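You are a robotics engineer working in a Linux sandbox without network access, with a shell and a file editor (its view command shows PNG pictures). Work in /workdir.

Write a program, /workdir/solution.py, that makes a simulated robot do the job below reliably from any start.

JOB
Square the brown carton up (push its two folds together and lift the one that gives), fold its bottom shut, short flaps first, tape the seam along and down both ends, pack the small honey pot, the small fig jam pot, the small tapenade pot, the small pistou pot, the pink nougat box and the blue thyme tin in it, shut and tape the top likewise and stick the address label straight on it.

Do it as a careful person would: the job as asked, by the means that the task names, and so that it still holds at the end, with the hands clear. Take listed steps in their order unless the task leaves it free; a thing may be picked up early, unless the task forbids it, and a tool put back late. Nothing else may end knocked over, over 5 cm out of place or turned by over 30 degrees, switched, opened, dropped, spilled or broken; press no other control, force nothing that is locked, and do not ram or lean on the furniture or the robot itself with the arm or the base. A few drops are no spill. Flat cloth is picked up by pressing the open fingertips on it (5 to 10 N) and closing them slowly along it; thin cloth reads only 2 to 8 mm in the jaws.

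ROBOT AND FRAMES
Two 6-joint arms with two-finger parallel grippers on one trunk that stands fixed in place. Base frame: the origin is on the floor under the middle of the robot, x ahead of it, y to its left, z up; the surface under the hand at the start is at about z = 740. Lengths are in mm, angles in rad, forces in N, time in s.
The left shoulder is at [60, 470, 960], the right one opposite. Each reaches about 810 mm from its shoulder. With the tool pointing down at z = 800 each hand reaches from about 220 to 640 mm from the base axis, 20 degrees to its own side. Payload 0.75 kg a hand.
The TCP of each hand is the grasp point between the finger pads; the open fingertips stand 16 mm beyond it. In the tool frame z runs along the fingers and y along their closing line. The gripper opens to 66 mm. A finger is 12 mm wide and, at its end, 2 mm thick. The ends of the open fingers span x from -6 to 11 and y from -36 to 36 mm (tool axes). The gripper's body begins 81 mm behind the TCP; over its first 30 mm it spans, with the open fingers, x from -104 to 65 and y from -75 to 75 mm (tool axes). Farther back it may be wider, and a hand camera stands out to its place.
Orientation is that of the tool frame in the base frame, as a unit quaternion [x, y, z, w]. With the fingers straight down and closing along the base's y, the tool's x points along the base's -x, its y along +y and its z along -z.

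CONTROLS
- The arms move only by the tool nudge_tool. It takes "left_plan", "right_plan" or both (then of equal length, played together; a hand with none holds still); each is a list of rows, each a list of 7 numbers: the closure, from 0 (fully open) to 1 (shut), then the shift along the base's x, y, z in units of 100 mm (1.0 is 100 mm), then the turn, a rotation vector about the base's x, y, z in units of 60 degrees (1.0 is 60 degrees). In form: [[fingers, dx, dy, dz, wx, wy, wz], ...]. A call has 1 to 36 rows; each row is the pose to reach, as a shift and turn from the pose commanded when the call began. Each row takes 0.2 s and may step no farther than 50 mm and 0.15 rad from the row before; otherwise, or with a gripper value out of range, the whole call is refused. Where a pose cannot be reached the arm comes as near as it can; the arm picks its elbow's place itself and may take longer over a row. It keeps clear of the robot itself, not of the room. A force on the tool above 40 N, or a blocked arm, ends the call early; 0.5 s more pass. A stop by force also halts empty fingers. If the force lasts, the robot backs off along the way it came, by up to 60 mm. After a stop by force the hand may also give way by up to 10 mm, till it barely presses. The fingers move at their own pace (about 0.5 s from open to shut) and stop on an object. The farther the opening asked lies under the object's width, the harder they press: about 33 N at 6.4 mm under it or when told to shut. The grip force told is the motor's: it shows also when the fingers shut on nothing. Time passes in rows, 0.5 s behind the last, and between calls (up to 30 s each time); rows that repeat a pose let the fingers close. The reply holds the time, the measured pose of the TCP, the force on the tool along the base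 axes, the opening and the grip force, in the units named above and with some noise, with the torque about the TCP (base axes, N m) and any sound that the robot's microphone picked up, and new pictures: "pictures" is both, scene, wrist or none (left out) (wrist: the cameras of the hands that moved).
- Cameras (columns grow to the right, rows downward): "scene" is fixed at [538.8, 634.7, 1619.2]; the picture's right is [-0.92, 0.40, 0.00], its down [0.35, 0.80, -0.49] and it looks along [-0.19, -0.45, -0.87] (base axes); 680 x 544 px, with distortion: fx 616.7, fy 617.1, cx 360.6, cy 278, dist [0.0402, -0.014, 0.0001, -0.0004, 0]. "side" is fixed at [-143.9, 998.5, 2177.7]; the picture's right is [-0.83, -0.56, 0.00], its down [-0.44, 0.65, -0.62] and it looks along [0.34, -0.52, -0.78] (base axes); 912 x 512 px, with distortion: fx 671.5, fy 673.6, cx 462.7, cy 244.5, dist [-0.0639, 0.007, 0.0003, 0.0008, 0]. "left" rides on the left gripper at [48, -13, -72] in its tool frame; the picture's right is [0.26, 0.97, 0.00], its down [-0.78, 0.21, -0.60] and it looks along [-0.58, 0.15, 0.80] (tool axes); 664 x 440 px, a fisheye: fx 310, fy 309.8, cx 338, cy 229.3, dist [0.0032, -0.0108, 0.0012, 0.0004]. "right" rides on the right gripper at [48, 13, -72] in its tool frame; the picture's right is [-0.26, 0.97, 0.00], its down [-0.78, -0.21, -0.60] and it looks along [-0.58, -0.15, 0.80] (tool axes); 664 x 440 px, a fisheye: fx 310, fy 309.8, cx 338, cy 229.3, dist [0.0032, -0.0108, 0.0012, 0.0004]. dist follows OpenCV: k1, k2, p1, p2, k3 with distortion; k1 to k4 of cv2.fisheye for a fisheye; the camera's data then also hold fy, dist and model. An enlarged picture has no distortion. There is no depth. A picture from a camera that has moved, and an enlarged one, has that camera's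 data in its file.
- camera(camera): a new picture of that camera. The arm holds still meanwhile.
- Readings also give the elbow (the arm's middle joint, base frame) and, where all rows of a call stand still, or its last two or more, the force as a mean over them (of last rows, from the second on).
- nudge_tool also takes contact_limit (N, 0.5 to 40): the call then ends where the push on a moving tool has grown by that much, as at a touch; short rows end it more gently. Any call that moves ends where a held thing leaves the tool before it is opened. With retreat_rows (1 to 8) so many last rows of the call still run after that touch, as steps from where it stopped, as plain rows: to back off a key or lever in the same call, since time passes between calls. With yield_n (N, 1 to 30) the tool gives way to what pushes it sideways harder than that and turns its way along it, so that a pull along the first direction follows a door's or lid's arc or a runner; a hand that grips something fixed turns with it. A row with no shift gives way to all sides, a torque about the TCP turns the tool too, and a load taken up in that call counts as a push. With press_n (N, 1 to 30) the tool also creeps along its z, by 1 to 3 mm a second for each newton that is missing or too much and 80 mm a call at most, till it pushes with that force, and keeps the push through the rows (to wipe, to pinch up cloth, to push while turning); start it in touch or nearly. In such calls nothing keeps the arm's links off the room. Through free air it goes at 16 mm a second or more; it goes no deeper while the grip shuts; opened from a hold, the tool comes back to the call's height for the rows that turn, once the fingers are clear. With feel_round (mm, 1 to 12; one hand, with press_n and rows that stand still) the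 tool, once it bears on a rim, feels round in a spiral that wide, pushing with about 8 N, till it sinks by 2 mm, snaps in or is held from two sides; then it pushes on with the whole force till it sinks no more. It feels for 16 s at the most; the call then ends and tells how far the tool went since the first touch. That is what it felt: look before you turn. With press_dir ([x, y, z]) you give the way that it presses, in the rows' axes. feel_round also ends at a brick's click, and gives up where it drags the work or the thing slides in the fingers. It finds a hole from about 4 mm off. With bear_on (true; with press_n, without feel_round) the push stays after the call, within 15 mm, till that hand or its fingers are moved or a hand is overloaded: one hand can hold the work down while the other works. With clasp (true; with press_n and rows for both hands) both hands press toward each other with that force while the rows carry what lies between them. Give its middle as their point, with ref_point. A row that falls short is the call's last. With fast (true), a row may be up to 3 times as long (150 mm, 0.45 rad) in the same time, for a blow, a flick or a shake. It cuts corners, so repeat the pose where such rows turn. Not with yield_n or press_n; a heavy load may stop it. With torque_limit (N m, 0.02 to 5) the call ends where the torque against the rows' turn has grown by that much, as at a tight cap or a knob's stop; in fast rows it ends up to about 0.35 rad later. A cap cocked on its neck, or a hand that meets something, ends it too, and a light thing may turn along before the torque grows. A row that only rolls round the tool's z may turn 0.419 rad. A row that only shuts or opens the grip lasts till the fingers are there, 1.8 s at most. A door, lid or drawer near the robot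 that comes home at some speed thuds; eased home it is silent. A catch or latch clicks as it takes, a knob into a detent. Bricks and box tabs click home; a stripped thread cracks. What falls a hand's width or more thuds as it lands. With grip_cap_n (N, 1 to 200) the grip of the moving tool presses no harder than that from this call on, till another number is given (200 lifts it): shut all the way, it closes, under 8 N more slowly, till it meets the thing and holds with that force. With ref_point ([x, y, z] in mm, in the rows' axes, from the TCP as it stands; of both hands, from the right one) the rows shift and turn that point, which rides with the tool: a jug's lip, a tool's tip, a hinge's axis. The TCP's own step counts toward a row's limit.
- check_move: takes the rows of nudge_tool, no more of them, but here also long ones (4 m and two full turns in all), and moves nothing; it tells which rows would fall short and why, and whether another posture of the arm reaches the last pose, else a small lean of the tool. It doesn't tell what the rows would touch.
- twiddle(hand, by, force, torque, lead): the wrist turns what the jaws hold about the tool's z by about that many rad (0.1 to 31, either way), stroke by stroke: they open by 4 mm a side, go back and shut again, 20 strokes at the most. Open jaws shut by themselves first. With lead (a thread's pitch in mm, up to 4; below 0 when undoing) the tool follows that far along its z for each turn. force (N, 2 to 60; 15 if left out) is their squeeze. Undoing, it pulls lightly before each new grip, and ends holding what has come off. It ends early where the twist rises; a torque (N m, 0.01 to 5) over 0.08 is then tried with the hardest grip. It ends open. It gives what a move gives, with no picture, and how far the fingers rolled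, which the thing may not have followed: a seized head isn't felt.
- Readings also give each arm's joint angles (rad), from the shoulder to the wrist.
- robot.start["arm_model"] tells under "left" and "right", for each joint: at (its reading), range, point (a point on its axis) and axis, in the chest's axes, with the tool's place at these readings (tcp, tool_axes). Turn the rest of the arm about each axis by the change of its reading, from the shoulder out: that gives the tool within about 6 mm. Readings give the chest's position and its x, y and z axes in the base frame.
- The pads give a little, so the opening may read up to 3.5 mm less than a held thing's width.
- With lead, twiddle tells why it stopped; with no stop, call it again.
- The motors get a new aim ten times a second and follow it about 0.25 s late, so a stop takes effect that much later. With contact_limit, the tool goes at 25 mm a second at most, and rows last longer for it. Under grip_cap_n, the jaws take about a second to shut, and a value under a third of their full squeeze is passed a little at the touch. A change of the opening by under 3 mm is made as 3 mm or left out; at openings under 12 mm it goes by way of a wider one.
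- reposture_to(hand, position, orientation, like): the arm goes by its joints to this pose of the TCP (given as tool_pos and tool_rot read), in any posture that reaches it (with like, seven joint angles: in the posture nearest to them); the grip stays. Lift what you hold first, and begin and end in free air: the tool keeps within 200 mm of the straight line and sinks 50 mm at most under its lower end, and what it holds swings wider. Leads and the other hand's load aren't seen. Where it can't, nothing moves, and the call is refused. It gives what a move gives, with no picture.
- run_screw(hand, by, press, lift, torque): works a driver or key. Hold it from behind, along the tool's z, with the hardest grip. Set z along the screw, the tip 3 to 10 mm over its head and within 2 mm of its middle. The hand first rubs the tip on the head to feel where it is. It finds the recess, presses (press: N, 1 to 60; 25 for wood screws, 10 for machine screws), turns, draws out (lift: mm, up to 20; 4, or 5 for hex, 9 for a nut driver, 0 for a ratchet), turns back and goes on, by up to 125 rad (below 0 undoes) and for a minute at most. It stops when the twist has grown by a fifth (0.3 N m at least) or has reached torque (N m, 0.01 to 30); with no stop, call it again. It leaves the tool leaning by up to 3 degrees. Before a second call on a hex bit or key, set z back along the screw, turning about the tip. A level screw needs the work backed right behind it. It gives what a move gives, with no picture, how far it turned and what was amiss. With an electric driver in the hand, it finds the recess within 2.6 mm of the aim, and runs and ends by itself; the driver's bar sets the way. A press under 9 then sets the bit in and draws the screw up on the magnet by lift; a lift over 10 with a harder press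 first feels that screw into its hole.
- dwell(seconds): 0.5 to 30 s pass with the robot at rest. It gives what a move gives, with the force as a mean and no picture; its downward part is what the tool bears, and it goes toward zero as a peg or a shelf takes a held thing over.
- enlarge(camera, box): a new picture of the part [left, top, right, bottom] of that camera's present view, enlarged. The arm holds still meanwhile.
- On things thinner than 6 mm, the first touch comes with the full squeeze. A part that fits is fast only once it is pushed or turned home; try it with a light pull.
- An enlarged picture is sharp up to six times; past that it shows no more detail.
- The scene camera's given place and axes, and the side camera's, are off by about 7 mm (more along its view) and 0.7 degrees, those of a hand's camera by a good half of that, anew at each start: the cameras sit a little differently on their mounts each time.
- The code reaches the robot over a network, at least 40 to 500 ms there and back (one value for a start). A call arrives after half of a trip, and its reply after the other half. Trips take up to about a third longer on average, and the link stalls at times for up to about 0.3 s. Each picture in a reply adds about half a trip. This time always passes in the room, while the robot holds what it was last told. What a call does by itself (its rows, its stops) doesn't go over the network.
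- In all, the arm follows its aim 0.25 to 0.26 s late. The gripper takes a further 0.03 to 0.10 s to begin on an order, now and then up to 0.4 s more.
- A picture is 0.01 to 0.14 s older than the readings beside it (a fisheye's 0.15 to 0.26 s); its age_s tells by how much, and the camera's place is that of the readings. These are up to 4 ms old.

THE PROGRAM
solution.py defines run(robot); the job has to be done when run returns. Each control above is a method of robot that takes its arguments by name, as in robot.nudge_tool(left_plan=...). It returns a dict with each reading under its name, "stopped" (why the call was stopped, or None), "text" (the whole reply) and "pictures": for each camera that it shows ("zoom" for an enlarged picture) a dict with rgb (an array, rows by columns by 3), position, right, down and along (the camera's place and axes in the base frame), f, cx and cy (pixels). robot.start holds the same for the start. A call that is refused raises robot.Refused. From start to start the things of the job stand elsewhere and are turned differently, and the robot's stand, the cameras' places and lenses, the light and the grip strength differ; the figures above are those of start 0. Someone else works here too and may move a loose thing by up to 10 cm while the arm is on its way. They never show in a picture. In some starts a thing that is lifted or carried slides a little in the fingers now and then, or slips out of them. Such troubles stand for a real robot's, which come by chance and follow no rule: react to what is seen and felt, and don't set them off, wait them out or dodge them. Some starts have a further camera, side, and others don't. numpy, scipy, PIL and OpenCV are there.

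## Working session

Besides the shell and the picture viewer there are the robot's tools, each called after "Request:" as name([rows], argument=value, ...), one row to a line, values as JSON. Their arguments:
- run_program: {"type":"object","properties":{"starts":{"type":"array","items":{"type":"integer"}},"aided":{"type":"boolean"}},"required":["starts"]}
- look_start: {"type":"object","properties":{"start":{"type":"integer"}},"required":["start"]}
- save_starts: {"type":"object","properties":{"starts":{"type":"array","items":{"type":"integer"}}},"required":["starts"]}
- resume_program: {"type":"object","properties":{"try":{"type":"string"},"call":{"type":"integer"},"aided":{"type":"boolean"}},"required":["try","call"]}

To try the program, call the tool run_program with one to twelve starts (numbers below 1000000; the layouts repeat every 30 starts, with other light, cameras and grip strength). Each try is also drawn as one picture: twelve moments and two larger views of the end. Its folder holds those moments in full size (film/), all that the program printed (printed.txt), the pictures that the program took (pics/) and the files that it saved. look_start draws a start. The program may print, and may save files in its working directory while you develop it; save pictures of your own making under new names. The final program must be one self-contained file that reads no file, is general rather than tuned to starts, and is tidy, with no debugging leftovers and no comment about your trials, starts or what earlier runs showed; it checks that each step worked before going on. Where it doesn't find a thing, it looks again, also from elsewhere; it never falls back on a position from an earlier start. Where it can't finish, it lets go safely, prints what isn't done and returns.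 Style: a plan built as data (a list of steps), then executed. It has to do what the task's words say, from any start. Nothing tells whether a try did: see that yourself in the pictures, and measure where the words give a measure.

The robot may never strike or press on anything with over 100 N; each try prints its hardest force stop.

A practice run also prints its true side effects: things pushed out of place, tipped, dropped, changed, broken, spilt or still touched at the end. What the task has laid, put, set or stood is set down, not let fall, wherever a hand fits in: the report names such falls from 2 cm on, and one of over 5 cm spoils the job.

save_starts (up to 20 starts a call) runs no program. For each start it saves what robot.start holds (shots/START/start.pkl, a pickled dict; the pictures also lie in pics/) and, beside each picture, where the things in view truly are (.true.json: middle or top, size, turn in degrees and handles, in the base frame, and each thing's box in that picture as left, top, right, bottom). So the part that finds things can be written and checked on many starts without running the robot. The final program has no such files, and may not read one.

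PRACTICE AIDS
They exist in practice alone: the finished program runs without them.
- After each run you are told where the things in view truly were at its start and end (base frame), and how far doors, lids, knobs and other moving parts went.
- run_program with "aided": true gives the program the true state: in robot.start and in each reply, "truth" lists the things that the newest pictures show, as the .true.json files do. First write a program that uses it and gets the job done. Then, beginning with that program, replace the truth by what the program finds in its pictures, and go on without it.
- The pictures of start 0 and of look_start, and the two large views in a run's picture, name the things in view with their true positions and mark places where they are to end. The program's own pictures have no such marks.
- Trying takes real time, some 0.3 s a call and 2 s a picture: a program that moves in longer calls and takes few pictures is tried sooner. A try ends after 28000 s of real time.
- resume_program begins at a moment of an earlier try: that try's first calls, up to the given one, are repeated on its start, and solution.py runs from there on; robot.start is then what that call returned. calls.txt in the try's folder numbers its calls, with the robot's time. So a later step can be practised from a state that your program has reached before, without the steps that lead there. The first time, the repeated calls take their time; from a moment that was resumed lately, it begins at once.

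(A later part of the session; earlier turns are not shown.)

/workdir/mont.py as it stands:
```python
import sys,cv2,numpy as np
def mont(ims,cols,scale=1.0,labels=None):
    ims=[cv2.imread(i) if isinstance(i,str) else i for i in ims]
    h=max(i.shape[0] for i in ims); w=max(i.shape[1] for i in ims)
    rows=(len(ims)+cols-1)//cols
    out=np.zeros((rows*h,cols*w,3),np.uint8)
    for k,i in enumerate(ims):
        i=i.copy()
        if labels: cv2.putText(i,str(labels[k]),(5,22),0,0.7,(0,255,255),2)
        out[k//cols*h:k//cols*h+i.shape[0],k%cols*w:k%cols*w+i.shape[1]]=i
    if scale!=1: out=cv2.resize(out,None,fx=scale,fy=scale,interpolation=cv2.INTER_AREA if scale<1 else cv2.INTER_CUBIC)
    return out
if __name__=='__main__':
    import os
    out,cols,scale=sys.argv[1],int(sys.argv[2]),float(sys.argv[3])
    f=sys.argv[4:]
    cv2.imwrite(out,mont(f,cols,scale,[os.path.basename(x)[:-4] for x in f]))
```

```bash
cd /workdir && cat t97.py; echo ------; cat t98.py; echo -----; cat t99.py; echo ------; cat t100.py; echo -----; cat vv.py; echo ----; cat t81.py
```

```text
# t97.py part : goods detection with brightened views
from vv import *
import off
part=int(sys.argv[1]); out=[]; G=place_good.__globals__; fp=G['find_patches']; used=[]
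def spy(view,place,level,span,half,ground,col,con): used.append(col.__name__); return fp(view,place,level,span,half,ground,col,con)
G['find_patches']=spy
D=[d for d in sorted(glob.glob('runs/0[89]*_start*')) if int(d[5:8]) in(85,92) and os.path.exists(d+'/metas.pkl')]
for d in D[part::2]:
    run,s=int(d[5:8]),int(d.split('start')[1])
    for v in views(run,s,lambda m:m['tag']=='good'):
        A=[a for a in v.m['asked'] if a[0]=='good' and (a[1] in PALE or a[1]==PLAN[v.m['step']][2].get('name'))]
        if v.m['step'] in(16,17,18) and len(v.m['asked'])>1: A=[a for a in A if a[1] not in PALE]
        for g in (1.4,1.9):
            v.rgb=cv2.GaussianBlur(np.minimum(v.raw.astype(np.float32)*g,255),(0,0),.7)
            for _,name,place,span,foot in A:
                used.clear(); t0=time.time(); f=place_good(v,name,place,span,foot); t=tplace(v,name)
                if t is not None and name in('nougat box','thyme tin'): t[2]+=90*(lambda q:q[0]<q[1])([x for n,x in v.m['truth'].items() if n.endswith(name)][0]['size'])
                out.append(dict(v=(run,s,v.n),g=g,name=name,span=span,foot=foot,true=t,f=f,by=used[-1],t=time.time()-t0))
pickle.dump(out,open('burnt%d.pkl'%part,'wb'))
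------
from vv import *
R=sum((pickle.load(open('burnt%d.pkl'%k,'rb')) for k in(0,1)),[])
for g in sorted({r['g'] for r in R}):
  for name in GOODS:
    o=[]
    for kind,sel in(('wide',lambda r:r['span']>50 and r['foot']==BOARD),('hover',lambda r:r['span']<50 and r['foot']==BOARD),('in',lambda r:r['foot']!=BOARD)):
        Q=[r for r in R if r['g']==g and r['name']==name and sel(r) and r['true'] is not None]
        ok=[r for r in Q if r['f'] is not None]; b=[r for r in ok if r['by']=='burnt']
        e=[(norm((r['f']-r['true'])[:2]),abs(wrap(r['f'][2]-r['true'][2],180))*(GOODS[name] is not POT),r) for r in ok]
        bad=[(r['v'],r['by'][0],round(d),round(a)) for d,a,r in e if d>7 or a>5]
        o.append(f"{kind} {len(ok)}/{len(Q)} (burnt {len(b)} err {np.median([d for d,a,r in e if r['by']=='burnt'] or [0]):.1f}) {bad or ''}")
    print(g,name[:6],' | '.join(o))
print('time',np.mean([r['t'] for r in R]))
-----
# t99.py g name kind : crops of failures
from vv import *
R=sum((pickle.load(open('burnt%d.pkl'%k,'rb')) for k in(0,1)),[]); g=float(sys.argv[1]); ims=[]; L=[]
K=dict(wide=lambda r:r['span']>50 and r['foot']==BOARD,hover=lambda r:r['span']<50 and r['foot']==BOARD,inside=lambda r:r['foot']!=BOARD)
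for spec in sys.argv[2:]:
  name,kind,n=spec.split(','); seen=set()
  Q=[r for r in R if r['g']==g and r['name'].startswith(name) and K[kind](r) and r['true'] is not None and (r['f'] is None or norm((r['f']-r['true'])[:2])>7)]
  Q=[r for r in Q if not (r['v'][:2] in seen or seen.add(r['v'][:2]))]
  for r in Q[:int(n)]:
    run,s,k=r['v']; v=[v for v in views(run,s,lambda m:m['tag']=='good') if v.n==k][0]
    im=np.uint8(np.minimum(v.raw.astype(np.float32)*g,255))[...,::-1]; z=r['foot']+GOODS[r['name']][2]
    p=V(*r['true'][:2],z); uv=v.project(p); w=int(310*100/norm(p-v.camera[0])); im=im.copy()
    if r['f'] is not None: dots(im,v.project(V(*r['f'][:2],z))[None],r=2)
    ims.append(cv2.resize(cv2.getRectSubPix(im,(2*w,2*w),tuple(uv)),(220,220),interpolation=cv2.INTER_CUBIC)); L.append(f'{s}#{k}')
show(ims,6,1,L)
------
# colours of the goods' tops and sides in hover views, and of board and table
from vv import *
D=[d for d in sorted(glob.glob('runs/0[89]*_start*')) if int(d[5:8]) in(85,92) and os.path.exists(d+'/metas.pkl')]
S={}
for d in D:
    run,s=int(d[5:8]),int(d.split('start')[1])
    for v in views(run,s,lambda m:m['tag']=='good' and len(m['asked'])==1):
        _,name,place,span,foot=v.m['asked'][0]; t=tplace(v,name); size=GOODS[name]
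        if t is None or span>50: continue
        if size is not POT: t[2]+=90*(lambda q:q[0]<q[1])([x for n,x in v.m['truth'].items() if n.endswith(name)][0]['size'])
        o,A=frame(t,foot); rim=np.stack([RING*24,RING]) if size is POT else rectangle(*size[:2]/2,0,5)[[0,2]]; P,N=rim@A.T; P=P+o
        vis=(unit(v.camera[0]-P)*N).sum(1)>.25
        parts={'top':P-3*N+size[2]*Z,'side':(P+(size[2]-5)*Z)[vis],'low':(P+4*Z)[vis],'ground':P+16*N}
        for k,p in parts.items():
            if len(p)<3 or (foot!=BOARD and k in('low','side')): continue
            uv=v.project(p); rgb=sample(v.rgb,uv)[sample(v.free,uv)>.9]
            if len(rgb)>2: S.setdefault((name if k!='ground' else 'ground',k,foot==BOARD),[]).append([x[()] for x in hsv(np.median(rgb,0))])
for k in sorted(S):
    a=np.array(S[k]); m=np.degrees(np.angle(np.exp(1j*np.radians(a[:,0])).mean())); h=m+wrap(a[:,0]-m)
    print(*k,len(a),'hue',I(np.percentile(h,(0,15,50,85,100))),'sat',I(100*np.percentile(a[:,1],(0,15,50,85,100))),'val',I(np.percentile(a[:,2],(0,15,50,85,100))))
-----
from off import *
from mont import mont
def load_views(run,s):
    L=pickle.load(open('runs/%03d_start%d/views.pkl'%(run,s),'rb')); A={h:Arm(h) for h in HANDS}; out=[]
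    for d in L:
        for h in HANDS:
            A[h].q=d['q'][h]; A[h].gap=d['gap'][h]; A[h].grip=1-min(d['gap'][h],66)/66
            if 'errors' in d: A[h].errors=d['errors'][h].copy(); A[h].cargo=d['cargo'][h]
        pic={**d['pic'],'rgb':cv2.imdecode(d['pic']['rgb'],1)}; v=View(A[d['h']],A[OTHER[d['h']]],pic); v.raw=pic['rgb']; v.tag=d['tag']; v.truth=d['truth']; v.d=d; out.append(v)
    return out,A
def bgr(v,mask=True):
    im=v.raw[...,::-1].copy()
    if mask: im[cv2.morphologyEx(v.free,cv2.MORPH_GRADIENT,np.ones((2,2)))>0]=(255,0,255)
    return im
def dots(im,uv,col=(0,0,255),r=1):
    for p in uv:
        if np.isfinite(p).all() and abs(p).max()<5000: cv2.circle(im,tuple(np.round(p*16).astype(int)),int(16*r),col,-1,cv2.LINE_AA,4)
    return im
def show(ims,cols,scale=1,labels=None): cv2.imwrite('/workdir/v/a.png',mont(ims,cols,scale,labels))
if os.path.exists('/workdir/v/a.png'): os.remove('/workdir/v/a.png')
def I(a): return str(np.round(np.array(a, float)).astype(int).tolist()).replace(' ', '')
def views(run,s,pick=lambda m:True):
    """Views of a run (metas.pkl); v.m holds the meta, v.carton the expected carton."""
    d='/workdir/runs/%03d_start%d/'%(run,s); M=pickle.load(open(d+'metas.pkl','rb')); F=[f for f in sorted(glob.glob(d+'pics/*.png')) if not os.path.basename(f).startswith('000')]; out=[]
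    for (n,m),f in zip(M.items(),F[-len(M):] if len(F)>len(M) and 'resumed' in next(iter(M.values())) else F):
        if not pick(m): continue
        A={h:Arm(h) for h in HANDS}
        for h in HANDS:
            for k in('q','gap','errors','cargo','grip'): setattr(A[h],k,m[k][h])
        pic={**m['pic'],'rgb':cv2.imread(f)[...,::-1]}; v=View(A[m['h']],A[OTHER[m['h']]],pic); v.raw=pic['rgb']; v.m=m; v.tag=m['tag']; v.n=n; v.name=f'{run}/{s}/{m["step"]}'; v.carton=None
        if m['carton']: v.carton=Carton((0,0),EYE3); v.carton.__dict__.update(m['carton'])
        out.append(v)
    return out
def tpoint(v,p): g=v.m['gauge']; return rot(Z,g[2])@V(*p)+V(*g[:2],0)
def tplace(v,name,turn=0,off=(0,0,0)):
    t=[t for n,t in v.m['truth'].items() if n.endswith(name)]
    if not t: return None
    t=t[0]; a=t['yaw']+turn+v.m['gauge'][2]; return V(*(tpoint(v,t['centre'])+rot(Z,a)@off)[:2],a)
----
# t81.py RUN starts : close-ups of an unaided run
import sys,glob,json,os,re,cv2,numpy as np
run=int(sys.argv[1]); rows=[]
def load(f):
    c=json.load(open(f[:-4]+'.json')); c['f_']=f; c['h']=f.split('_')[-1][0]; return c
def crop(c,target,half):
    im=cv2.imread(c['f_']); p=np.array(c['position']); A=np.array([c[k] for k in('right','down','along')]); z=target-p; d=np.linalg.norm(z); z/=d
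    up=np.array([1.,0,0]) if z[2]<-.8 else np.array([0,0,1.]); x=np.cross(z,up); x/=np.linalg.norm(x); y=np.cross(z,x)
    u,v=np.meshgrid(np.linspace(-1,1,200)*half/d,np.linspace(-.85,.85,170)*half/d); r=(z+u[...,None]*x+v[...,None]*y)@A.T
    n=np.hypot(r[...,0],r[...,1])+1e-9; a=np.arctan2(n,r[...,2])
    return cv2.remap(im,np.float32(c['cx']+c['f']*r[...,0]*a/n),np.float32(c['cy']+c['f']*r[...,1]*a/n),cv2.INTER_CUBIC)
for s in sys.argv[2:]:
    C=[load(f) for f in sorted(glob.glob('runs/%03d_start%s/pics/*.png'%(run,s))) if not os.path.basename(f).startswith('000')]
    seq=''.join(c['h'] for c in C); M=[m for m in re.finditer('rr+(l{6,})',seq) if m.start()>15]; row=[]
    def pick(cs,target,near):
        def off(c):
            d=target-np.array(c['position']); n=np.linalg.norm(d); return abs(n-near)/40+abs(np.degrees(np.arccos(d@c['along']/n))-18)/8
        return min(cs,key=off)
    first=[m for m in M if len(m.group(1))>=6][0]; last=M[-1]
    for m,mid in((first,np.array([397,-42,928.])),(last,np.array([404,-30,833.]))):
        cs=[c for c in C[m.start(1)+3:m.start(1)+10] if c['h']=='l']
        near=[c for c in cs if c['position'][0]<mid[0]-150 and c['position'][2]<mid[2]+140]; far=[c for c in cs if c['position'][0]>mid[0]+125]
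        row+=[crop(cs[0],mid,135),crop(near[0] if near else cs[1],mid+[-108,0,-30],80),crop(far[-1] if far else cs[2],mid+[108,0,-30],80)]
        if m is first:
            t=np.array([400,75,780.]); top=[c for c in C[m.end(1):last.start()]+C[m.start(1):m.end(1)] if c['h']=='l' and np.hypot(*(np.array(c['position'])-t)[:2])<115 and c['position'][2]<1130]
            row.append(crop(max(top,key=lambda c:c['f_']),t,135))
    row.append(crop(C[-1],mid,135)); r=np.hstack(row); cv2.putText(r,s,(2,14),0,.5,(0,0,255),2); rows.append(r)
cv2.imwrite('v/a.png',np.vstack(rows))
```

```bash
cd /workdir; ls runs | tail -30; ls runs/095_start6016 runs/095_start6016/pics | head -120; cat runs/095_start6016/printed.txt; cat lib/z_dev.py
```

```text
087_start4036
088_start4029
088_start4036
089_start4029
090_start4029
091_start4036
092_start5029
092_start5031
092_start5032
092_start5033
092_start5034
092_start5035
092_start5036
092_start5037
092_start5038
092_start5039
093_start5034
094_start5034
095_start6001
095_start6002
095_start6005
095_start6009
095_start6013
095_start6016
095_start6019
095_start6021
095_start6024
095_start6027
097_start6016
098_start6016
runs/095_start6016:
calls.txt
film
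film.png
pics
printed.txt
solution.py

runs/095_start6016/pics:
000_left.json
000_left.png
000_right.json
000_right.png
000_scene.json
000_scene.png
000_side.json
000_side.png
002_right.json
002_right.png
005_right.json
005_right.png
010_right.json
010_right.png
015_right.json
015_right.png
019_right.json
019_right.png
025_right.json
025_right.png
030_right.json
030_right.png
034_right.json
034_right.png
040_left.json
040_left.png
045_left.json
045_left.png
050_left.json
050_left.png
054_left.json
054_left.png
059_left.json
059_left.png
064_left.json
064_left.png
068_left.json
068_left.png
074_right.json
074_right.png
078_right.json
078_right.png
081_left.json
081_left.png
085_left.json
085_left.png
089_left.json
089_left.png
093_left.json
093_left.png
097_left.json
097_left.png
101_left.json
101_left.png
105_left.json
105_left.png
113_right.json
113_right.png
117_right.json
117_right.png
120_left.json
120_left.png
124_left.json
124_left.png
127_left.json
127_left.png
131_left.json
131_left.png
134_left.json
134_left.png
138_left.json
138_left.png
141_left.json
141_left.png
145_left.json
145_left.png
149_left.json
149_left.png
157_right.json
157_right.png
160_right.json
160_right.png
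164_left.json
164_left.png
167_left.json
167_left.png
171_left.json
171_left.png
174_left.json
174_left.png
178_left.json
178_left.png
181_left.json
181_left.png
186_left.json
186_left.png
193_right.json
193_right.png
197_right.json
197_right.png
200_left.json
200_left.png
203_left.json
203_left.png
207_left.json
207_left.png
210_left.json
210_left.png
213_left.json
213_left.png
217_left.json
Could not find the goods, the tape gun and the label: the honey pot is not to be seen.
Could not find the goods, the tape gun and the label: the nougat box is not to be seen.
Could not find the goods, the tape gun and the label: the nougat box is not to be seen.
Could not find the goods, the tape gun and the label: the nougat box is not to be seen.
Could not find the goods, the tape gun and the label: the nougat box is not to be seen.
Not done: find the goods, the tape gun and the label; slide the flat carton clear; square the carton up; stand it on its top; fold the short bottom flaps; turn the seam away from the robot; fold the long bottom flaps; take the tape gun; tape the bottom; put the tape gun back; turn to the top; lay the carton on its end wall; stand it on its bottom; push it toward the goods; pack the honey pot; pack the fig jam pot; pack the tapenade pot; pack the pistou pot; pack the nougat box; pack the thyme tin; bend the left top flap out of the way; fold the short top flaps; push the carton toward the tape gun; fold the long top flaps; take the tape gun; tape the top; put the tape gun back; stick the label on; take the hands away

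import pickle, time, traceback
np.set_printoptions(precision=1, suppress=True, linewidth=200)
V = vec
def I(a): return str(np.round(np.array(a, float)).astype(int).tolist()).replace(' ', '')
class Dev(Job):
    class Blank: camera = (X, EYE3); free = np.ones((9, 9), np.float32); project = lambda s, p: 0 * p[:, :2] + 3
    def __init__(s, robot):
        s.n = 0; s.log = {}; s.metas = {}; s.top = False; s.gauge = np.zeros(3); s.step = 0; s.known = {}; s.tag = ''; s.trace = []
        Job.__init__(s, robot); s.note({})
        if STATE:
            arms = STATE.pop('arms'); s.__dict__.update(STATE)
            for h in HANDS: s.arms[h].__dict__.update(arms[h])
            s.note({})
    def note(s, r):
        Job.note(s, r); T = s.last.get('truth') or []
        s.now = {t['name']: t for t in (T['things'] if isinstance(T, dict) else T)}; s.known.update(s.now)
    def call(s, name, **k):
        r = Job.call(s, name, **k); s.n += 1
        extra = [l for l in r['text'].split('\n') if l and not l.startswith(('stops so far', 'stopped in', 'clock', 'left_', 'right_', 'chest', 'left joints', 'right joints'))]
        s.trace.append(dict(n=s.n, step=s.step, name=name, t=s.last['clock'], extra=extra, truth=s.now, goal={h: a.goal for h, a in s.arms.items()}, lag={h: s.lag(h) for h in HANDS}, pose={h: a.pose() for h, a in s.arms.items()}, gap={h: a.gap for h, a in s.arms.items()}, force={h: s.last[h + '_ft_force'] for h in HANDS}, torque={h: s.last[h + '_ft_torque'] for h in HANDS}, rlag=s.lag('right', -GUN_HOLD @ GUN_GRIP), grasp={h: s.last[h + '_grasp_force'] for h in HANDS}))
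        if r['stopped']: print(f'#{s.n} STOPPED', end=' ')
        return r
    def go(s, *a, **k):
        Job.go(s, *a, **k); s.trace[-1].update(lag={h: s.lag(h) for h in HANDS}, rlag=s.lag('right', -GUN_HOLD @ GUN_GRIP))
    def lag(s, *a): return np.zeros(3) if DRY else Job.lag(s, *a)
    def save(s):
        s.log[s.n] = pickle.dumps({**{k: v for k, v in s.__dict__.items() if k not in ('robot', 'guesses', 'last', 'log', 'metas', 'trace', 'arms', 'carton', 'now')}, 'carton': s.carton and s.carton.__dict__, 'arms': {h: a.__dict__ for h, a in s.arms.items()}})
        if not DRY: pickle.dump(s.log, open('states.pkl', 'wb')); pickle.dump(s.metas, open('metas.pkl', 'wb')); pickle.dump(s.trace, open('trace.pkl', 'wb'))
    def view(s, hand):
        s.call('dwell', seconds=.5); pic = s.call('camera', camera=hand)['pictures'][hand]
        s.metas[s.n] = dict(h=hand, tag=s.tag, step=s.step, pic={k: v for k, v in pic.items() if k != 'rgb'}, truth=s.now, gauge=s.gauge, top=s.top, flat=s.flat, gun=s.gun, label=s.label, goods=dict(s.goods),
                            carton=s.carton and dict(s.carton.__dict__), **{k: {h: getattr(a, k) for h, a in s.arms.items()} for k in ('q', 'gap', 'errors', 'cargo', 'grip')})
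        return Dev.Blank() if DRY else View(s.arms[hand], s.arms[OTHER[hand]], pic)
    def rows(s, ways, step, turn, start='goal'):
        r = Job.rows(s, ways, step, turn, start)
        if start == 'goal': s.watch(r)
        return r
    def watch(s, rows):
        if not DRY: return
        Qs = {h: s.arms[h].follow(rows[h], s.arms[h].q) for h in rows}
        for h, Q in Qs.items():
            a = s.arms[h]; gap = 66 * (1 - rows[h][-1][2]) if not len(a.cargo) else 30; w = {}
            if ((Q < LIMITS[:, 0] + .03) | (Q > LIMITS[:, 1] - .03)).any() or abs(Q[:, 4]).min() < .25 or Q[:, 2].min() < .72 or abs(np.diff(Q, axis=0, prepend=a.q[None])).max() > .5: NEAR.append((s.step, h[0], 'LIMIT', int(np.degrees(min(np.minimum(Q - LIMITS[:, 0], LIMITS[:, 1] - Q).min(), abs(Q[:, 4]).min() - .25, Q[:, 2].min() - .72))), s.n, I(np.degrees(Q[[0, -1]]))))
            for name, bs in s.things.items():
                if name not in SKIP and name != PLAN[s.step][2].get('name') and (name, PLAN[s.step][1]) != ('gun', 'take_gun') and (name, PLAN[s.step][1]) != ('gun', 'stow_gun'):
                    d = a.room(Q, bs, gap).min()
                    if d < 8: NEAR.append((s.step, h[0], name, round(d), s.n, ''))
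            o = OTHER[h]; d = min(a.room(Q[k:k + 1], s.arms[o].boxes(Qs[o][k] if o in Qs else None), gap).min() for k in range(0, len(Q), 2))
            if d < 12 and PLAN[s.step][1] != 'tape': NEAR.append((s.step, h[0], 'arm', round(d), s.n, ''))
    # ---- truth in the calibrated frame
    def point(s, p): return rot(Z, s.gauge[2]) @ V(*p) + V(*s.gauge[:2], 0)
    def place(s, name, turn=0, off=(0, 0, 0)):
        t = s.known[name]; a = t['yaw'] + turn + s.gauge[2]; return V(*(s.point(t['centre']) + rot(Z, a) @ off)[:2], a)
    def true_carton(s, k):
        ends = ('top', 'bottom') if s.top else ('bottom', 'top'); W = dict(left='front', right='back', far='right' if s.top else 'left', near='left' if s.top else 'right'); T = s.now
        def make(x): return k.but(k.middle[:2] + x[:2], rot(Z, x[2]) @ k.axes, x[3])
        def res(x):
            c = make(x); r = [x / 1000]
            for n, w in W.items():
                t = T.get('brown carton' + (f' {w} wall' if w != 'front' else ''))
                if t: r.append(c.wall(n)[0] - s.point(t['centre']))
                for e, end in zip((1, -1), ends):
                    t = T.get(f'brown carton {w} {end} flap')
                    if t: r.append(c.flap(n, 0, e)[0] - s.point(t['pivot']))
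            return np.concatenate(r)
        o = least_squares(res, np.zeros(4)); c = make(o.x)
        return c.but(**{n: T[f'brown carton {w} {ends[0]} flap']['now'] for n, w in W.items() if f'brown carton {w} {ends[0]} flap' in T}), o.x, abs(o.fun).max(), len(o.fun) // 3 - 1
    def calibrate(s):
        if DRY:
            s.things['unknown'] = []; s.flat = s.place('brown carton', 90); s.things['carton'] = flat_boxes(s.flat); return
        s.tag = 'cal'; Job.calibrate(s)
        if not s.known: return
        t = s.place('brown carton', 90); s.gauge[2] = s.flat[2] - t[2]; s.gauge[:2] = s.flat[:2] - s.point(V(*t[:2], 0))[:2]
    def look(s, hand, *a):
        s.tag = 'look'; return Job.look(s, hand, *a)
    def other_end(s): Job.other_end(s); s.top = True
    def true_good(s, n):
        name = [m for m in s.known if n in m][0]; t = s.known[name]; p = s.place(name, 90 * (t['size'][0] < t['size'][1])); p[2] *= GOODS[n] is not POT; return p
def noted(tag, *args):
    if not DRY: m = G.metas[G.n]; m['tag'] = tag; m.setdefault('asked', []).append((tag, *args))
def near(p, place, span): return p if (abs(p - place)[:2] <= np.broadcast_to(span, 3)[:2]).all() else None
REAL = dict(flat=place_flat, carton=place_carton, gun=place_gun, label=place_label, good=place_good, tape=is_taped, aside=roller_aside)
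def report(what, f, name, true, lim=(5, 5, 2.5)):
    if f is None: print(f'({what} unseen #{G.n})', end=' ')
    elif any(name in n for n in G.now):
        e = f - true(); e[2] = wrap(e[2], 180)
        if (abs(e) > lim).any(): print(f'({what} err {I(e)} #{G.n})', end=' ')
    return f
def place_flat(view, place):
    noted('flat', place)
    return place if DRY else report('flat', REAL['flat'](view, place), 'carton back wall', lambda: G.place('brown carton', 90))
def place_carton(view, carton, guesses):
    noted('carton')
    if DRY: return carton
    c = REAL['carton'](view, carton, guesses)
    if c is None: print(f'(carton unseen #{G.n})', end=' '); return c
    d = np.r_[(c.middle - carton.middle)[:2], np.degrees(logm(c.axes @ carton.axes.T))[2], c.skew, [c.flaps[n] - carton.flaps[n] for n in FLAPS]]
    if (abs(d) > (20, 20, 5, 8, 9, 9, 6, 6)).any(): print(f'(carton off {I(d)})', end=' ')
    if G.now:
        t, x, r, n = G.true_carton(c); e = np.r_[-x[:3], c.skew - x[3], [c.flaps[n] - t.flaps[n] for n in FLAPS]]
        if n > 2 and (r > 6 or (abs(e) > (5, 6.5, 2.2, 4, 9, 9, 7, 7)).any()): print(f'(carton err {I(e)} res {r:.0f} #{G.n})', end=' ')
    return c
def place_gun(view, place, span):
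    noted('gun', place, span)
    if not DRY: return report('gun', REAL['gun'](view, place, span), 'tape gun', lambda: G.place('red tape gun', 0, (141.5, -50.5, 0)), (8, 8, 2.5))
    if 'red tape gun' not in G.known: G.known['red tape gun'] = dict(centre=V(*G.known['address label']['centre']) + (-52 - 40 * (SN % 3 - 1), -141, 0), yaw=0)
    return G.place('red tape gun', 0, (141.5, -50.5, 0))
def place_label(view, place, span, level=LABEL_TOP):
    noted('label', place, span, level)
    if DRY: return G.place('address label', 90) if level == LABEL_TOP else place
    f = report('label', REAL['label'](view, place, span, level), 'address label', lambda: G.place('address label', 90))
    if level != LABEL_TOP and f is not None: print('label', I(f - place), end=' ')
    return f
def place_good(view, name, place, span, foot):
    noted('good', name, place, span, foot)
    if DRY: return V(*place[:2], 0) if foot != BOARD else G.true_good(name)
    f = REAL['good'](view, name, place, span, foot)
    if f is None and span > 50 and name != PLAN[G.step][2].get('name'): return f
    if f is not None and foot != BOARD and norm(f[:2] - place[:2]) > 8: print(f'(in {I(f[:2] - place[:2])})', end=' ')
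    return report(name, f, name, lambda: G.true_good(name), (5, 5, 4))
def is_taped(view, carton, part):
    noted('tape', part); ok = DRY or REAL['tape'](view, carton, part)
    if not ok: print(f'({part} unseen #{G.n})', end=' ')
    return ok
def roller_aside(view, carton, x, z, e):
    noted('roller', x, z)
    if DRY: return 6
    y = REAL['aside'](view, carton, x, z, e); k = G.now.get('red tape gun'); t = ''
    if k:
        R = G.arms['right'].pose()[1] @ GUN_GRIP.T; h = G.point(k['handles'][0]); d = unit(G.point(k['centre']) - h); w = unit(R[:, 2] - d * (R[:, 2] @ d)); u = rot(w, -10.36) @ d
        t = I((h + 234.5 * u - 33.5 * np.cross(w, u) - carton.at(0, 0, RIM + 14)) @ carton.axes)
    print(f'roller{y:.0f}{"?" * (y is e)}{t}', end=' '); return y
REAL['top'] = top_aside
def top_aside(view, carton):
    noted('top')
    if DRY: return 0
    y = REAL['top'](view, carton); f = [t for n, t in G.now.items() if n in [f'brown carton {w} {"top" if G.top else "bottom"} flap' for w in ('front', 'back')]]
    t = np.mean([(lambda y: y - 48.5 * np.sign(y))(((G.point(t['centre']) - carton.middle) @ carton.axes)[1]) for t in f] or [99])
    print(f'sway{y:.0f}/{t:.0f}', end=' '); return y
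NEAR = []; SKIP = ('carton', 'table')
def run(robot):
    global G
    G = g = Dev(robot)
    if isinstance(g.carton, dict): k = Carton((0, 0), EYE3); k.__dict__.update(g.carton); g.carton = k
    if STATE and 'holding' not in STATE: g.holding = PLAN[g.step][1] in ('take_gun', 'tape')
    try:
        for g.step in range(g.step, min(LAST + 1, len(PLAN))):
            g.save(); print(f'{g.step}#{g.n}', end=' ')
            if not g.attempt(*PLAN[g.step]):
                print('\nDRY TROUBLE' if DRY else 'GAVE UP', g.step, g.n); g.give_up(); g.n += .5; return
        g.step += 1; print(f'[end] #{g.n} {g.last["clock"]:.0f}s')
    finally: g.save()
```

```bash
cd /workdir && python3 mont.py v/a.png 3 0.8 runs/095_start6016/pics/081_left.png runs/095_start6016/pics/085_left.png runs/095_start6016/pics/089_left.png runs/095_start6016/pics/093_left.png runs/095_start6016/pics/097_left.png runs/095_start6016/pics/000_scene.png; ls runs/097_start6016 runs/098_start6016; cat runs/097_start6016/printed.txt runs/098_start6016/printed.txt | cut -c1-600
```

```text
runs/097_start6016:
calls.txt
film
film.png
pics
printed.txt
solution.py

runs/098_start6016:
calls.txt
film
film.png
pics
printed.txt
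solution.py
{'position': array([ 237.6,  363.2, 1144.3]), 'right': array([-0.2568,  0.9664,  0.0098]), 'down': array([0.7829, 0.2021, 0.5884]), 'along': array([ 0.5666,  0.1588, -0.8085]), 'f': 310.0, 'cx': 338.0, 'cy': 229.3, 'fy': 309.8, 'dist': array([ 0.0032, -0.0108,  0.0012,  0.0004]), 'model': 'fisheye', 'age_s': 0.199}
(664, 664, 3) {'position': array([ 237.8,  363.1, 1144.3]), 'right': array([-0.2568,  0.9664,  0.0089]), 'down': array([0.7821, 0.2024, 0.5893]), 'along': array([ 0.5678,  0.1583, -0.8079]), 'f': 1895.7, 'cx': 914.1, 'cy': 1229.6, 'age_s': 0.203} ['stopped', 'text', '6.12 times; it has an f, cx and cy of its own', 'truth', 'pictures'] ['zoom']
(664, 664, 3) {'position': array([ 238. ,  363.1, 1144.5]), 'right': array([-0.2568,  0.9664,  0.0082]), 'down': array([0.7815, 0.2027, 0.59  ]), 'along': array([ 0.5685,  0.158 , -0.8073]), 'f': 2477.0, 'cx': 1059.5, 'cy': 1473.9, 'age_s': 0.219} ['stopped', 'text', '7.99 times; it has an f, cx and cy of its own', 'truth', 'pictures'] ['zoom']
(664, 664, 3) {'position': array([ 238. ,  363.1, 1144.5]), 'right': array([-0.2568,  0.9664,  0.0082]), 'down': array([0.7816, 0.2027, 0.59  ]), 'along': array([ 0.5685,  0.158 , -0.8074]), 'f': 2347.9, 'cx': 72.7, 'cy': 925.0, 'age_s': 0.21} ['stopped', 'text', '7.57 times; it has an f, cx and cy of its own', 'truth', 'pictures'] ['zoom']
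(664, 664, 3) {'position': array([ 238. ,  363.1, 1144.5]), 'right': array([-0.2568,  0.9664,  0.0082]), 'down': array([0.7816, 0.2027, 0.59  ]), 'along': array([ 0.5685,  0.158 , -0.8074]), 'f': 1133.6, 'cx': 687.9, 'cy': 902.9, 'age_s': 0.193} ['stopped', 'text', '3.66 times; it has an f, cx and cy of its own', 'truth', 'pictures'] ['zoom']
```

View /workdir/v/a.png

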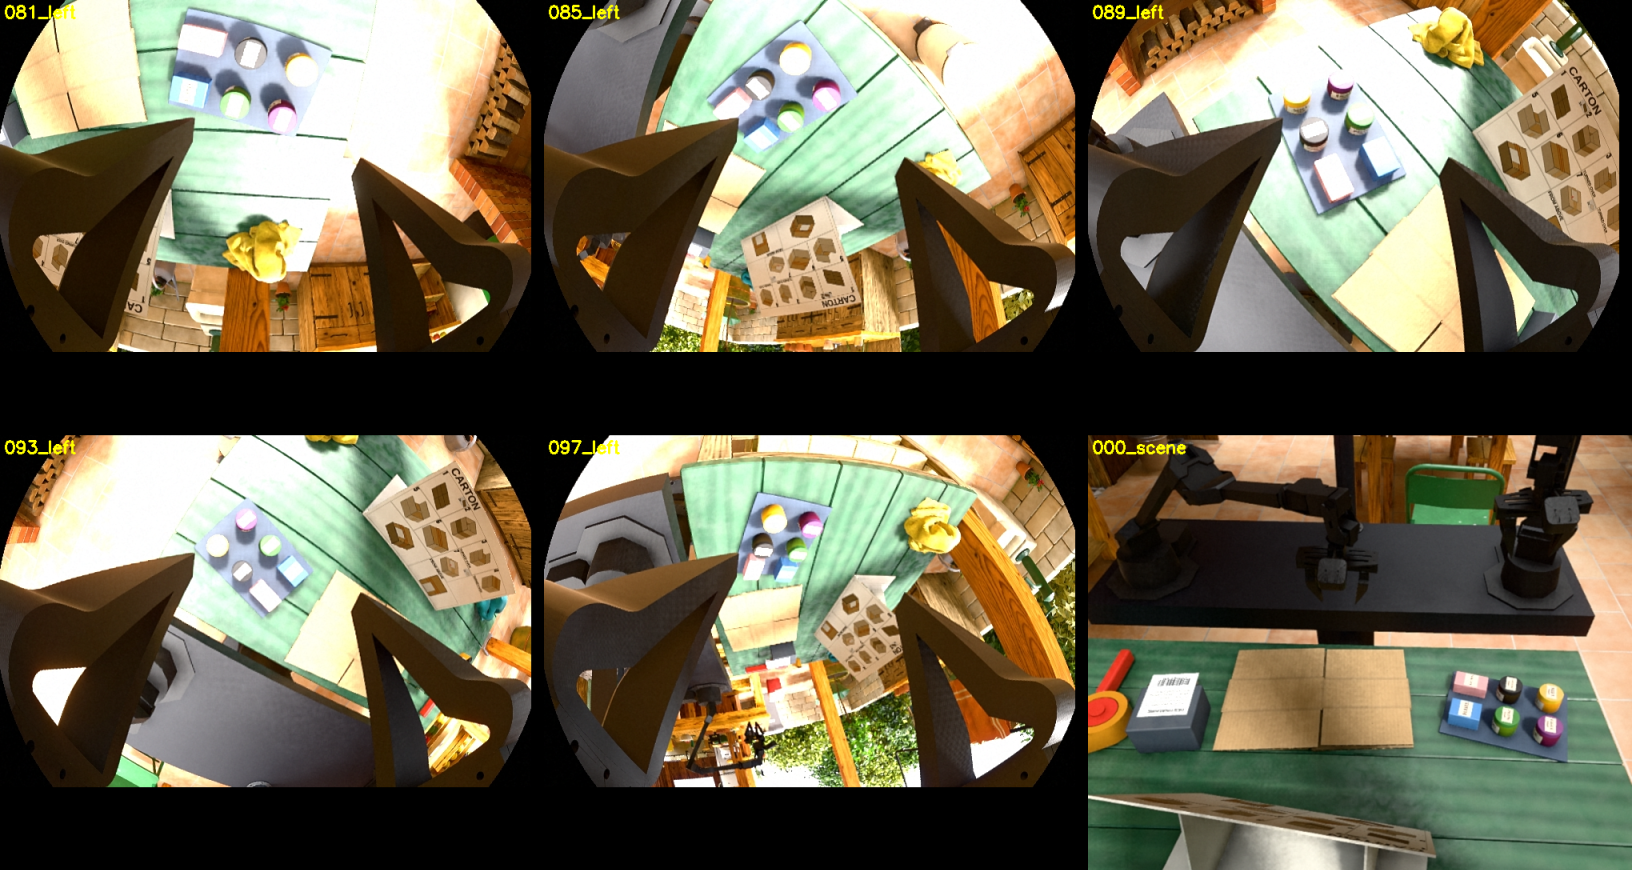

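```bash
cd /workdir && cat runs/095_start6013/printed.txt | cut -c1-200; ls runs/095_start6013/pics | grep png | tail -36 | tr '\n' ' '; cat > t101.py <<'E'
import cv2,glob,numpy as np
from mont import mont
F=sorted(glob.glob('runs/095_start6013/pics/*left.png'))
ims=[cv2.imread(f) for f in (F[-30],F[-28],F[-27],F[-26])]
a=cv2.imread('runs/095_start6016/pics/089_left.png')[70:280,200:420]; b=cv2.imread('runs/095_start6016/pics/081_left.png')[0:190,190:430]
ims+= [cv2.resize(x,(664,440*1),interpolation=cv2.INTER_CUBIC) for x in (a,b)]
cv2.imwrite('v/a.png',mont(ims,3,.8))
E
python3 t101.py
```

```text
Could not pack the fig jam pot: a move was stopped: stopped in row 5 (left hand): the held thing left the tool; the commanded pose is now the measured one.
Could not pack the tapenade pot: the tapenade pot is not where it was.
Could not pack the pistou pot: a move was stopped: stopped in row 14 (left hand): the held thing left the tool; the commanded pose is now the measured one.
Could not pack the pistou pot: the pistou pot is not to be seen.
Could not pack the pistou pot: the pistou pot is not to be seen.
Could not pack the pistou pot: the pistou pot is not to be seen.
Could not pack the pistou pot: the pistou pot is not to be seen.
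Not done: pack the pistou pot; pack the nougat box; pack the thyme tin; bend the left top flap out of the way; fold the short top flaps; push the carton toward the tape gun; fold the long top flaps; t
413_left.png 425_left.png 429_left.png 434_left.png 447_left.png 450_left.png 454_left.png 457_left.png 460_left.png 463_left.png 466_left.png 469_left.png 476_left.png 480_left.png 483_left.png 486_left.png 489_left.png 492_left.png 495_left.png 498_left.png 506_left.png 509_left.png 512_left.png 515_left.png 518_left.png 521_left.png 524_left.png 527_left.png 535_left.png 538_left.png 541_left.png 544_left.png 547_left.png 550_left.png 553_left.png 556_left.png 
```

View /workdir/v/a.png

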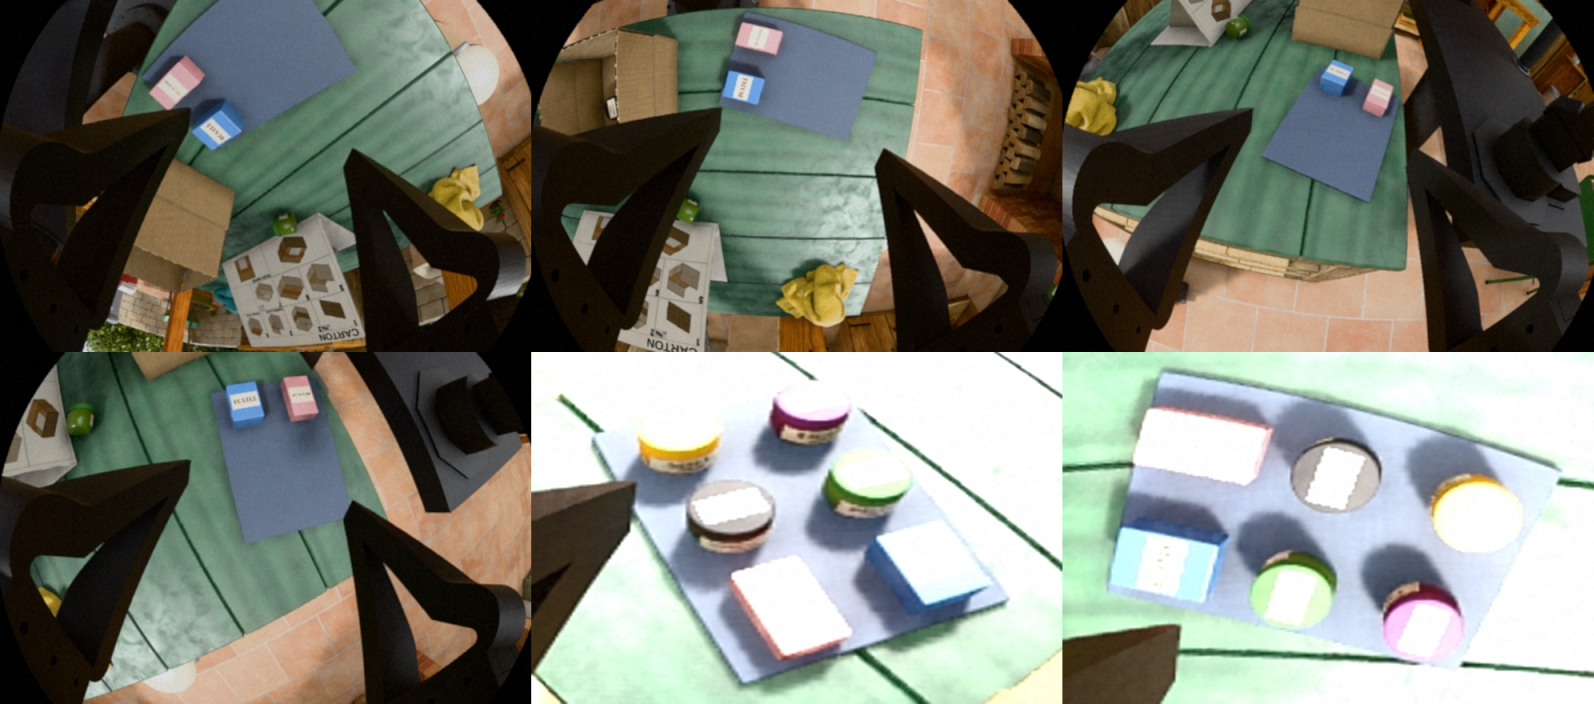

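```bash
cd /workdir && export OMP_NUM_THREADS=1; cat off.py mk3.sh; python3 t100.py; ./mk3.sh 1; sed -n 1,165p lib/c_rig.py
```

```text
# offline kinematics: lib + true layouts
import glob,json,pickle,sys,os,time
exec(''.join(open(f).read() for f in sorted(glob.glob('/workdir/lib/[a-y]_*.py'))))
V=vec; np.set_printoptions(precision=1,suppress=True,linewidth=200)
def layout(s):
    T={}
    for f in glob.glob(f'/workdir/shots/{s}/pics/*.true.json'):
        for t in json.load(open(f))['things']: T[t['name']]=t
    return T
def world(s):
    L=layout(s); w={'table': [box((150, -1000, 600), (1100, 1000, TABLE))],'stand': [box((-200, -620, 700), (165, 620, 833))]}
    w['goods']=[(V(*t['centre']),rot(Z,t['yaw']),V(*t['size'])/2) for n,t in L.items() if n.startswith(('small','pink','blue'))]
    t=L['address label']; R=rot(Z,t['yaw']+90); o=V(*t['centre'])
    w['feeder']=[box((-32,-60,-75),(88,60,1),o,R),box((-55,-46,-2),(55,46,1),o,R)]
    return w
ARMS={h:Arm(h) for h in HANDS}
def clear(h,poses,w,gap=None,q=None):
    a=ARMS[h]; a.q=V(0,0,1.5,0,1,0); Q=a.follow(poses,a.posture_for(poses))
    return {n:int(a.room(Q,b,gap).min()) for n,b in w.items()},Q
#!/bin/bash
# mk3.sh LAST [run call start] : dev build into solution.py (extra overrides from exp/over.py)
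cd /workdir; cat lib/[a-y]_*.py lib/z_dev.py > solution.py
python3 - "$1" "$2" "$3" "$4" >> solution.py <<'P'
import sys,pickle,glob
print('DRY=False; LAST=%s'%sys.argv[1])
if not sys.argv[2]: print('STATE=None')
else:
    d=glob.glob('runs/%03d_start%s'%(int(sys.argv[2]),sys.argv[4]))[0]
    print('STATE=pickle.loads(%r)'%pickle.load(open(d+'/states.pkl','rb'))[int(sys.argv[3])])
P
[ -f exp/over.py ] && cat exp/over.py >> solution.py
true
fig jam pot top False 20 hue [-53,-50,-38,-23,-16] sat [51,61,66,83,87] val [52,56,75,83,113]
fig jam pot top True 20 hue [-63,-58,-48,-41,-38] sat [23,35,42,63,76] val [74,87,133,185,219]
ground ground False 117 hue [19,31,35,38,87] sat [38,58,71,86,94] val [38,51,75,95,243]
ground ground True 123 hue [-328,-201,-148,-139,23] sat [3,12,20,31,64] val [26,67,125,165,212]
honey pot top False 19 hue [39,41,45,46,48] sat [88,89,93,95,96] val [121,134,152,166,250]
honey pot top True 19 hue [39,40,44,47,55] sat [25,34,55,90,94] val [153,215,240,251,255]
nougat box low True 1 hue [4,4,4,4,4] sat [35,35,35,35,35] val [204,204,204,204,204]
nougat box side True 1 hue [3,3,3,3,3] sat [35,35,35,35,35] val [226,226,226,226,226]
nougat box top False 20 hue [-1,1,6,11,13] sat [13,25,28,36,38] val [170,181,231,249,255]
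nougat box top True 22 hue [-37,-4,2,7,10] sat [8,15,20,34,40] val [143,218,248,255,255]
pistou pot low True 20 hue [-22,82,130,183,248] sat [2,8,52,67,83] val [18,27,42,63,81]
pistou pot side True 20 hue [89,99,103,111,119] sat [48,75,85,90,94] val [31,44,61,75,154]
pistou pot top False 20 hue [74,82,97,108,115] sat [43,58,70,85,91] val [53,58,75,88,144]
pistou pot top True 21 hue [96,102,109,118,132] sat [27,31,38,58,85] val [61,110,157,200,253]
tapenade pot low True 21 hue [-299,-150,-146,-85,10] sat [0,12,45,68,73] val [5,28,53,92,145]
tapenade pot side True 21 hue [-7,4,29,40,49] sat [9,31,60,76,85] val [9,12,18,30,73]
tapenade pot top False 19 hue [-57,19,29,33,75] sat [5,14,30,69,87] val [24,28,36,57,72]
tapenade pot top True 21 hue [-160,-32,18,28,48] sat [1,4,15,37,67] val [19,34,60,91,130]
thyme tin top False 19 hue [-157,-153,-149,-144,-141] sat [28,31,40,44,55] val [96,131,173,225,251]
thyme tin top True 20 hue [-162,-152,-149,-146,-142] sat [24,28,37,50,58] val [105,181,224,241,254]

# ---------------------------------------------------------------- moving both arms

class Rig:
    """Moves the arms by their true poses. A waypoint is (position, axes[, closure[, push]]); None keeps a part as it is."""

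    def __init__(self, robot):
        self.robot, self.last = robot, {}
        self.arms = {h: Arm(h) for h in HANDS}
        self.things = {'table': [box((150, -1000, 600), (1100, 1000, TABLE))],
                       'stand': [box((-200, -620, 700), (165, 620, 833)), box((-290, -60, 833), (-180, 60, 1700))],
                       'shoulders': [box((-65, -65, -127), (65, 65, 30), arm.shoulder) for arm in self.arms.values()],
                       'card': [box((650, -400, TABLE), (900, 200, 1050))]}
        self.note(robot.start)
        self.forget_goals(HANDS)

    def note(self, reply):
        self.last.update(reply)
        for h, arm in self.arms.items():
            R = Rotation.from_quat(self.last[h + '_tool_rot']).as_matrix()
            arm.q = arm.read_joints(vec(*self.last[h + '_tool_pos']), R, np.delete(self.last[h + '_joint angles'], 2))
            arm.gap = self.last[h + '_finger_gap']

    def call(self, name, **args):
        try:
            reply = getattr(self.robot, name)(**args)
        except self.robot.Refused as why:
            raise Trouble(f'{name} was refused: {why}')
        self.note(reply)
        return reply

    def move(self, name, ends, **args):
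        """Call a control that takes the hands to these commanded poses. Notes a stop, and a load that has left the fingers."""
        gaps, reply = {h: self.arms[h].gap for h in ends}, self.call(name, **args)
        stopped = reply['stopped'] or 'out of reach' * ('out of reach' in reply['text'])
        for h, command in ends.items():
            self.arms[h].command = command
        if stopped:
            self.call('dwell', seconds=1)
            self.forget_goals(HANDS if reply['stopped'] else ends)
            for h in ends:
                if self.arms[h].gap < gaps[h] - 8:
                    self.arms[h].unload()
            raise Trouble(f'a move was stopped: {stopped}')

    def forget_goals(self, hands):
        """Take the hands to be at rest where they are, sagging below their commanded poses."""
        for h in hands:
            arm = self.arms[h]
            arm.sense[:], arm.trim[:] = 0, 0
            arm.command, arm.goal, arm.push = arm.read_pose(arm.lead(arm.q)), arm.pose(), NO_PUSH

    def obstacles(self, hand=None, but=()):
        boxes = [b for name, boxes in self.things.items() if name not in but for b in boxes]
        return boxes + (self.arms[OTHER[hand]].boxes() if hand else [])

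    def ease(self, hand, poses, but=()):
        """How well a hand can follow these poses: 0 at best, less the nearer it gets to things or to its joints' ends."""
        arm = self.arms[hand]
        try:
            Q = arm.follow(poses, arm.posture_for(poses))
        except Trouble:
            return -99
        room = arm.room(Q, self.obstacles(but=('table', *but)), 66 * (1 - poses[0][2])).min()
        margins = vec(np.minimum(Q - LIMITS[:, 0], LIMITS[:, 1] - Q).min(), abs(Q[:, 4]).min(), Q[:, 2].min() - .45,
                      1.7 - abs(np.diff(Q, axis=0, prepend=Q[:1])).max(), room / 40)
        return -(np.maximum(0, .4 - margins) ** 2).sum()

    def travel(self, hand, *poses, wrist=None):
        """Go round everything to the first pose, in a posture that suits the others too."""
        arm, grip = self.arms[hand], poses[0][2]
        if grip > arm.grip:
            self.go(**{hand: (None, None, grip)})
        arm.sense[:], arm.trim[:] = 0, 0
        goal = arm.posture_for(poses) if wrist is None else arm.joints(*poses[0][:2])[wrist]
        way = arm.route(goal, self.obstacles(hand))
        while way:
            p = arm.pose(np.linspace(arm.q, way[0], 15))[0]
            if norm(p - np.linspace(p[0], p[-1], 15)).max() > 130 or p[:, 2].min() < min(p[0, 2], p[-1, 2]) - 30:
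                way.insert(0, (arm.q + way[0]) / 2)
                continue
            q = arm.lead(way.pop(0))
            p, R = arm.read_pose(q)
            self.move('reposture_to', {hand: (p, R)}, hand=hand, position=p.tolist(),
                      orientation=Rotation.from_matrix(R).as_quat().tolist(), like=np.insert(q, 2, 0).tolist())
            arm.goal, arm.push = arm.pose(), NO_PUSH
        arm.goal = poses[0][:2]
        if grip < arm.grip:
            self.go(**{hand: (None, None, grip)})

    def rows(self, ways, step, turn, start='goal'):
        """Cut the hands' waypoints into rows that are played together."""
        now = {h: (*getattr(self.arms[h], start), self.arms[h].grip, self.arms[h].push) for h in ways}
        rows = {h: [] for h in ways}
        for k in range(max(map(len, ways.values()))):
            to, turns, n = {}, {}, 1
            for h, way in ways.items():
                w = (*way[min(k, len(way) - 1)], None, None)
                to[h] = tuple(old if new is None else new for old, new in zip(now[h], w))
                turns[h] = logm(to[h][1] @ now[h][1].T)
                n = max(n, norm(to[h][0] - now[h][0]) / step, np.degrees(norm(turns[h])) / turn, norm(to[h][3] - now[h][3]) / 3)
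            for h in ways:
                (p, R, _, push), n = now[h], np.ceil(n)
                rows[h] += [(p + (to[h][0] - p) * t, expm(turns[h] * t) @ R, to[h][2], push + (to[h][3] - push) * t)
                            for t in np.arange(1, n + 1) / n]
            now = to
        return rows

    def go(self, step=25, turn=6, hold=0, limits=None, **ways):
        """Move through waypoints on straight lines."""
        rows = self.rows({h: w if isinstance(w, list) else [w] for h, w in ways.items()}, step, turn)
        commands = {}
        for h in ways:
            arm, commands[h] = self.arms[h], []
            rows[h] += rows[h][-1:] * hold
            q = arm.joints(*arm.goal, arm.q)
            for p, R, grip, push in rows[h]:
                q, old = arm.joints(p, R, q), q
                arm.sense = np.clip(arm.sense + (q - old) / np.radians(.04), -1, 1)
                commands[h].append((*arm.read_pose(arm.lead(q, push)), grip))
        commands = self.rows(commands, 48, 8.3, 'command')
        for first in range(0, len(commands[h]), 36):
            plans, ends = {}, {}
            for h in ways:
                arm, part = self.arms[h], commands[h][first:first + 36]
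                plans[h + '_plan'] = [[float(grip), *((p - arm.command[0]) / 100).tolist(),
                                       *(logm(R @ arm.command[1].T) / np.radians(60)).tolist()] for p, R, grip, _ in part]
                ends[h], arm.grip = part[-1][:2], part[-1][2]
            self.move('nudge_tool', ends, **plans, **(limits or {}))
        for h in ways:
            self.arms[h].goal, self.arms[h].push = rows[h][-1][:2], rows[h][-1][3]

    def shift(self, hand, by, grip=None, **options):
        self.go(**{hand: (self.arms[hand].goal[0] + by, None, grip, NO_PUSH)}, **options)

    def lag(self, hand, point=(0, 0, 0)):
        """Where a point of the tool is, from where it was sent: a hand that meets something stays behind."""
        (p, R), (goal, axes) = self.arms[hand].pose(), self.arms[hand].goal
        return p - goal + (R - axes) @ point

    def withdraw(self, hand):
        """Let go of anything but a load, and draw the hand back along its fingers or upward till it is clear."""
        arm, boxes, options = self.arms[hand], self.obstacles(hand), []
        p, R = arm.pose()
        squeezing = not len(arm.cargo) and arm.gap > 66 * (1 - arm.grip) + 1
        self.go(**{hand: (p, R, max(0, 1 - (arm.gap + 12) / 66) if squeezing else arm.grip, NO_PUSH)}, hold=2)
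        for way in (-R[:, 2], unit(1.01 * Z - R[:, 2]), Z):
            poses, room = [], []
            while len(poses) < 12 and (not room or room[-1] < 35):
                pose = (p + 20 * way * len(poses), R)
                try:
                    room.append(arm.room(arm.follow([pose], arm.q), boxes).min())
                except Trouble:
                    break
                poses.append(pose)
            options.append((min(room[1:] or room) + min(room[-1], 35) - len(room) / 4, poses[-1]))
        self.go(**{hand: max(options, key=lambda o: o[0])[1]}, step=12)

    def settle(self, *hands):
        """Take out what the hands are off their goals in free air."""
        for h in hands:
            arm = self.arms[h]
            arm.trim += .8 * (arm.q - arm.joints(*arm.goal, arm.q))
        self.go(**{h: (None, None) for h in hands})
```

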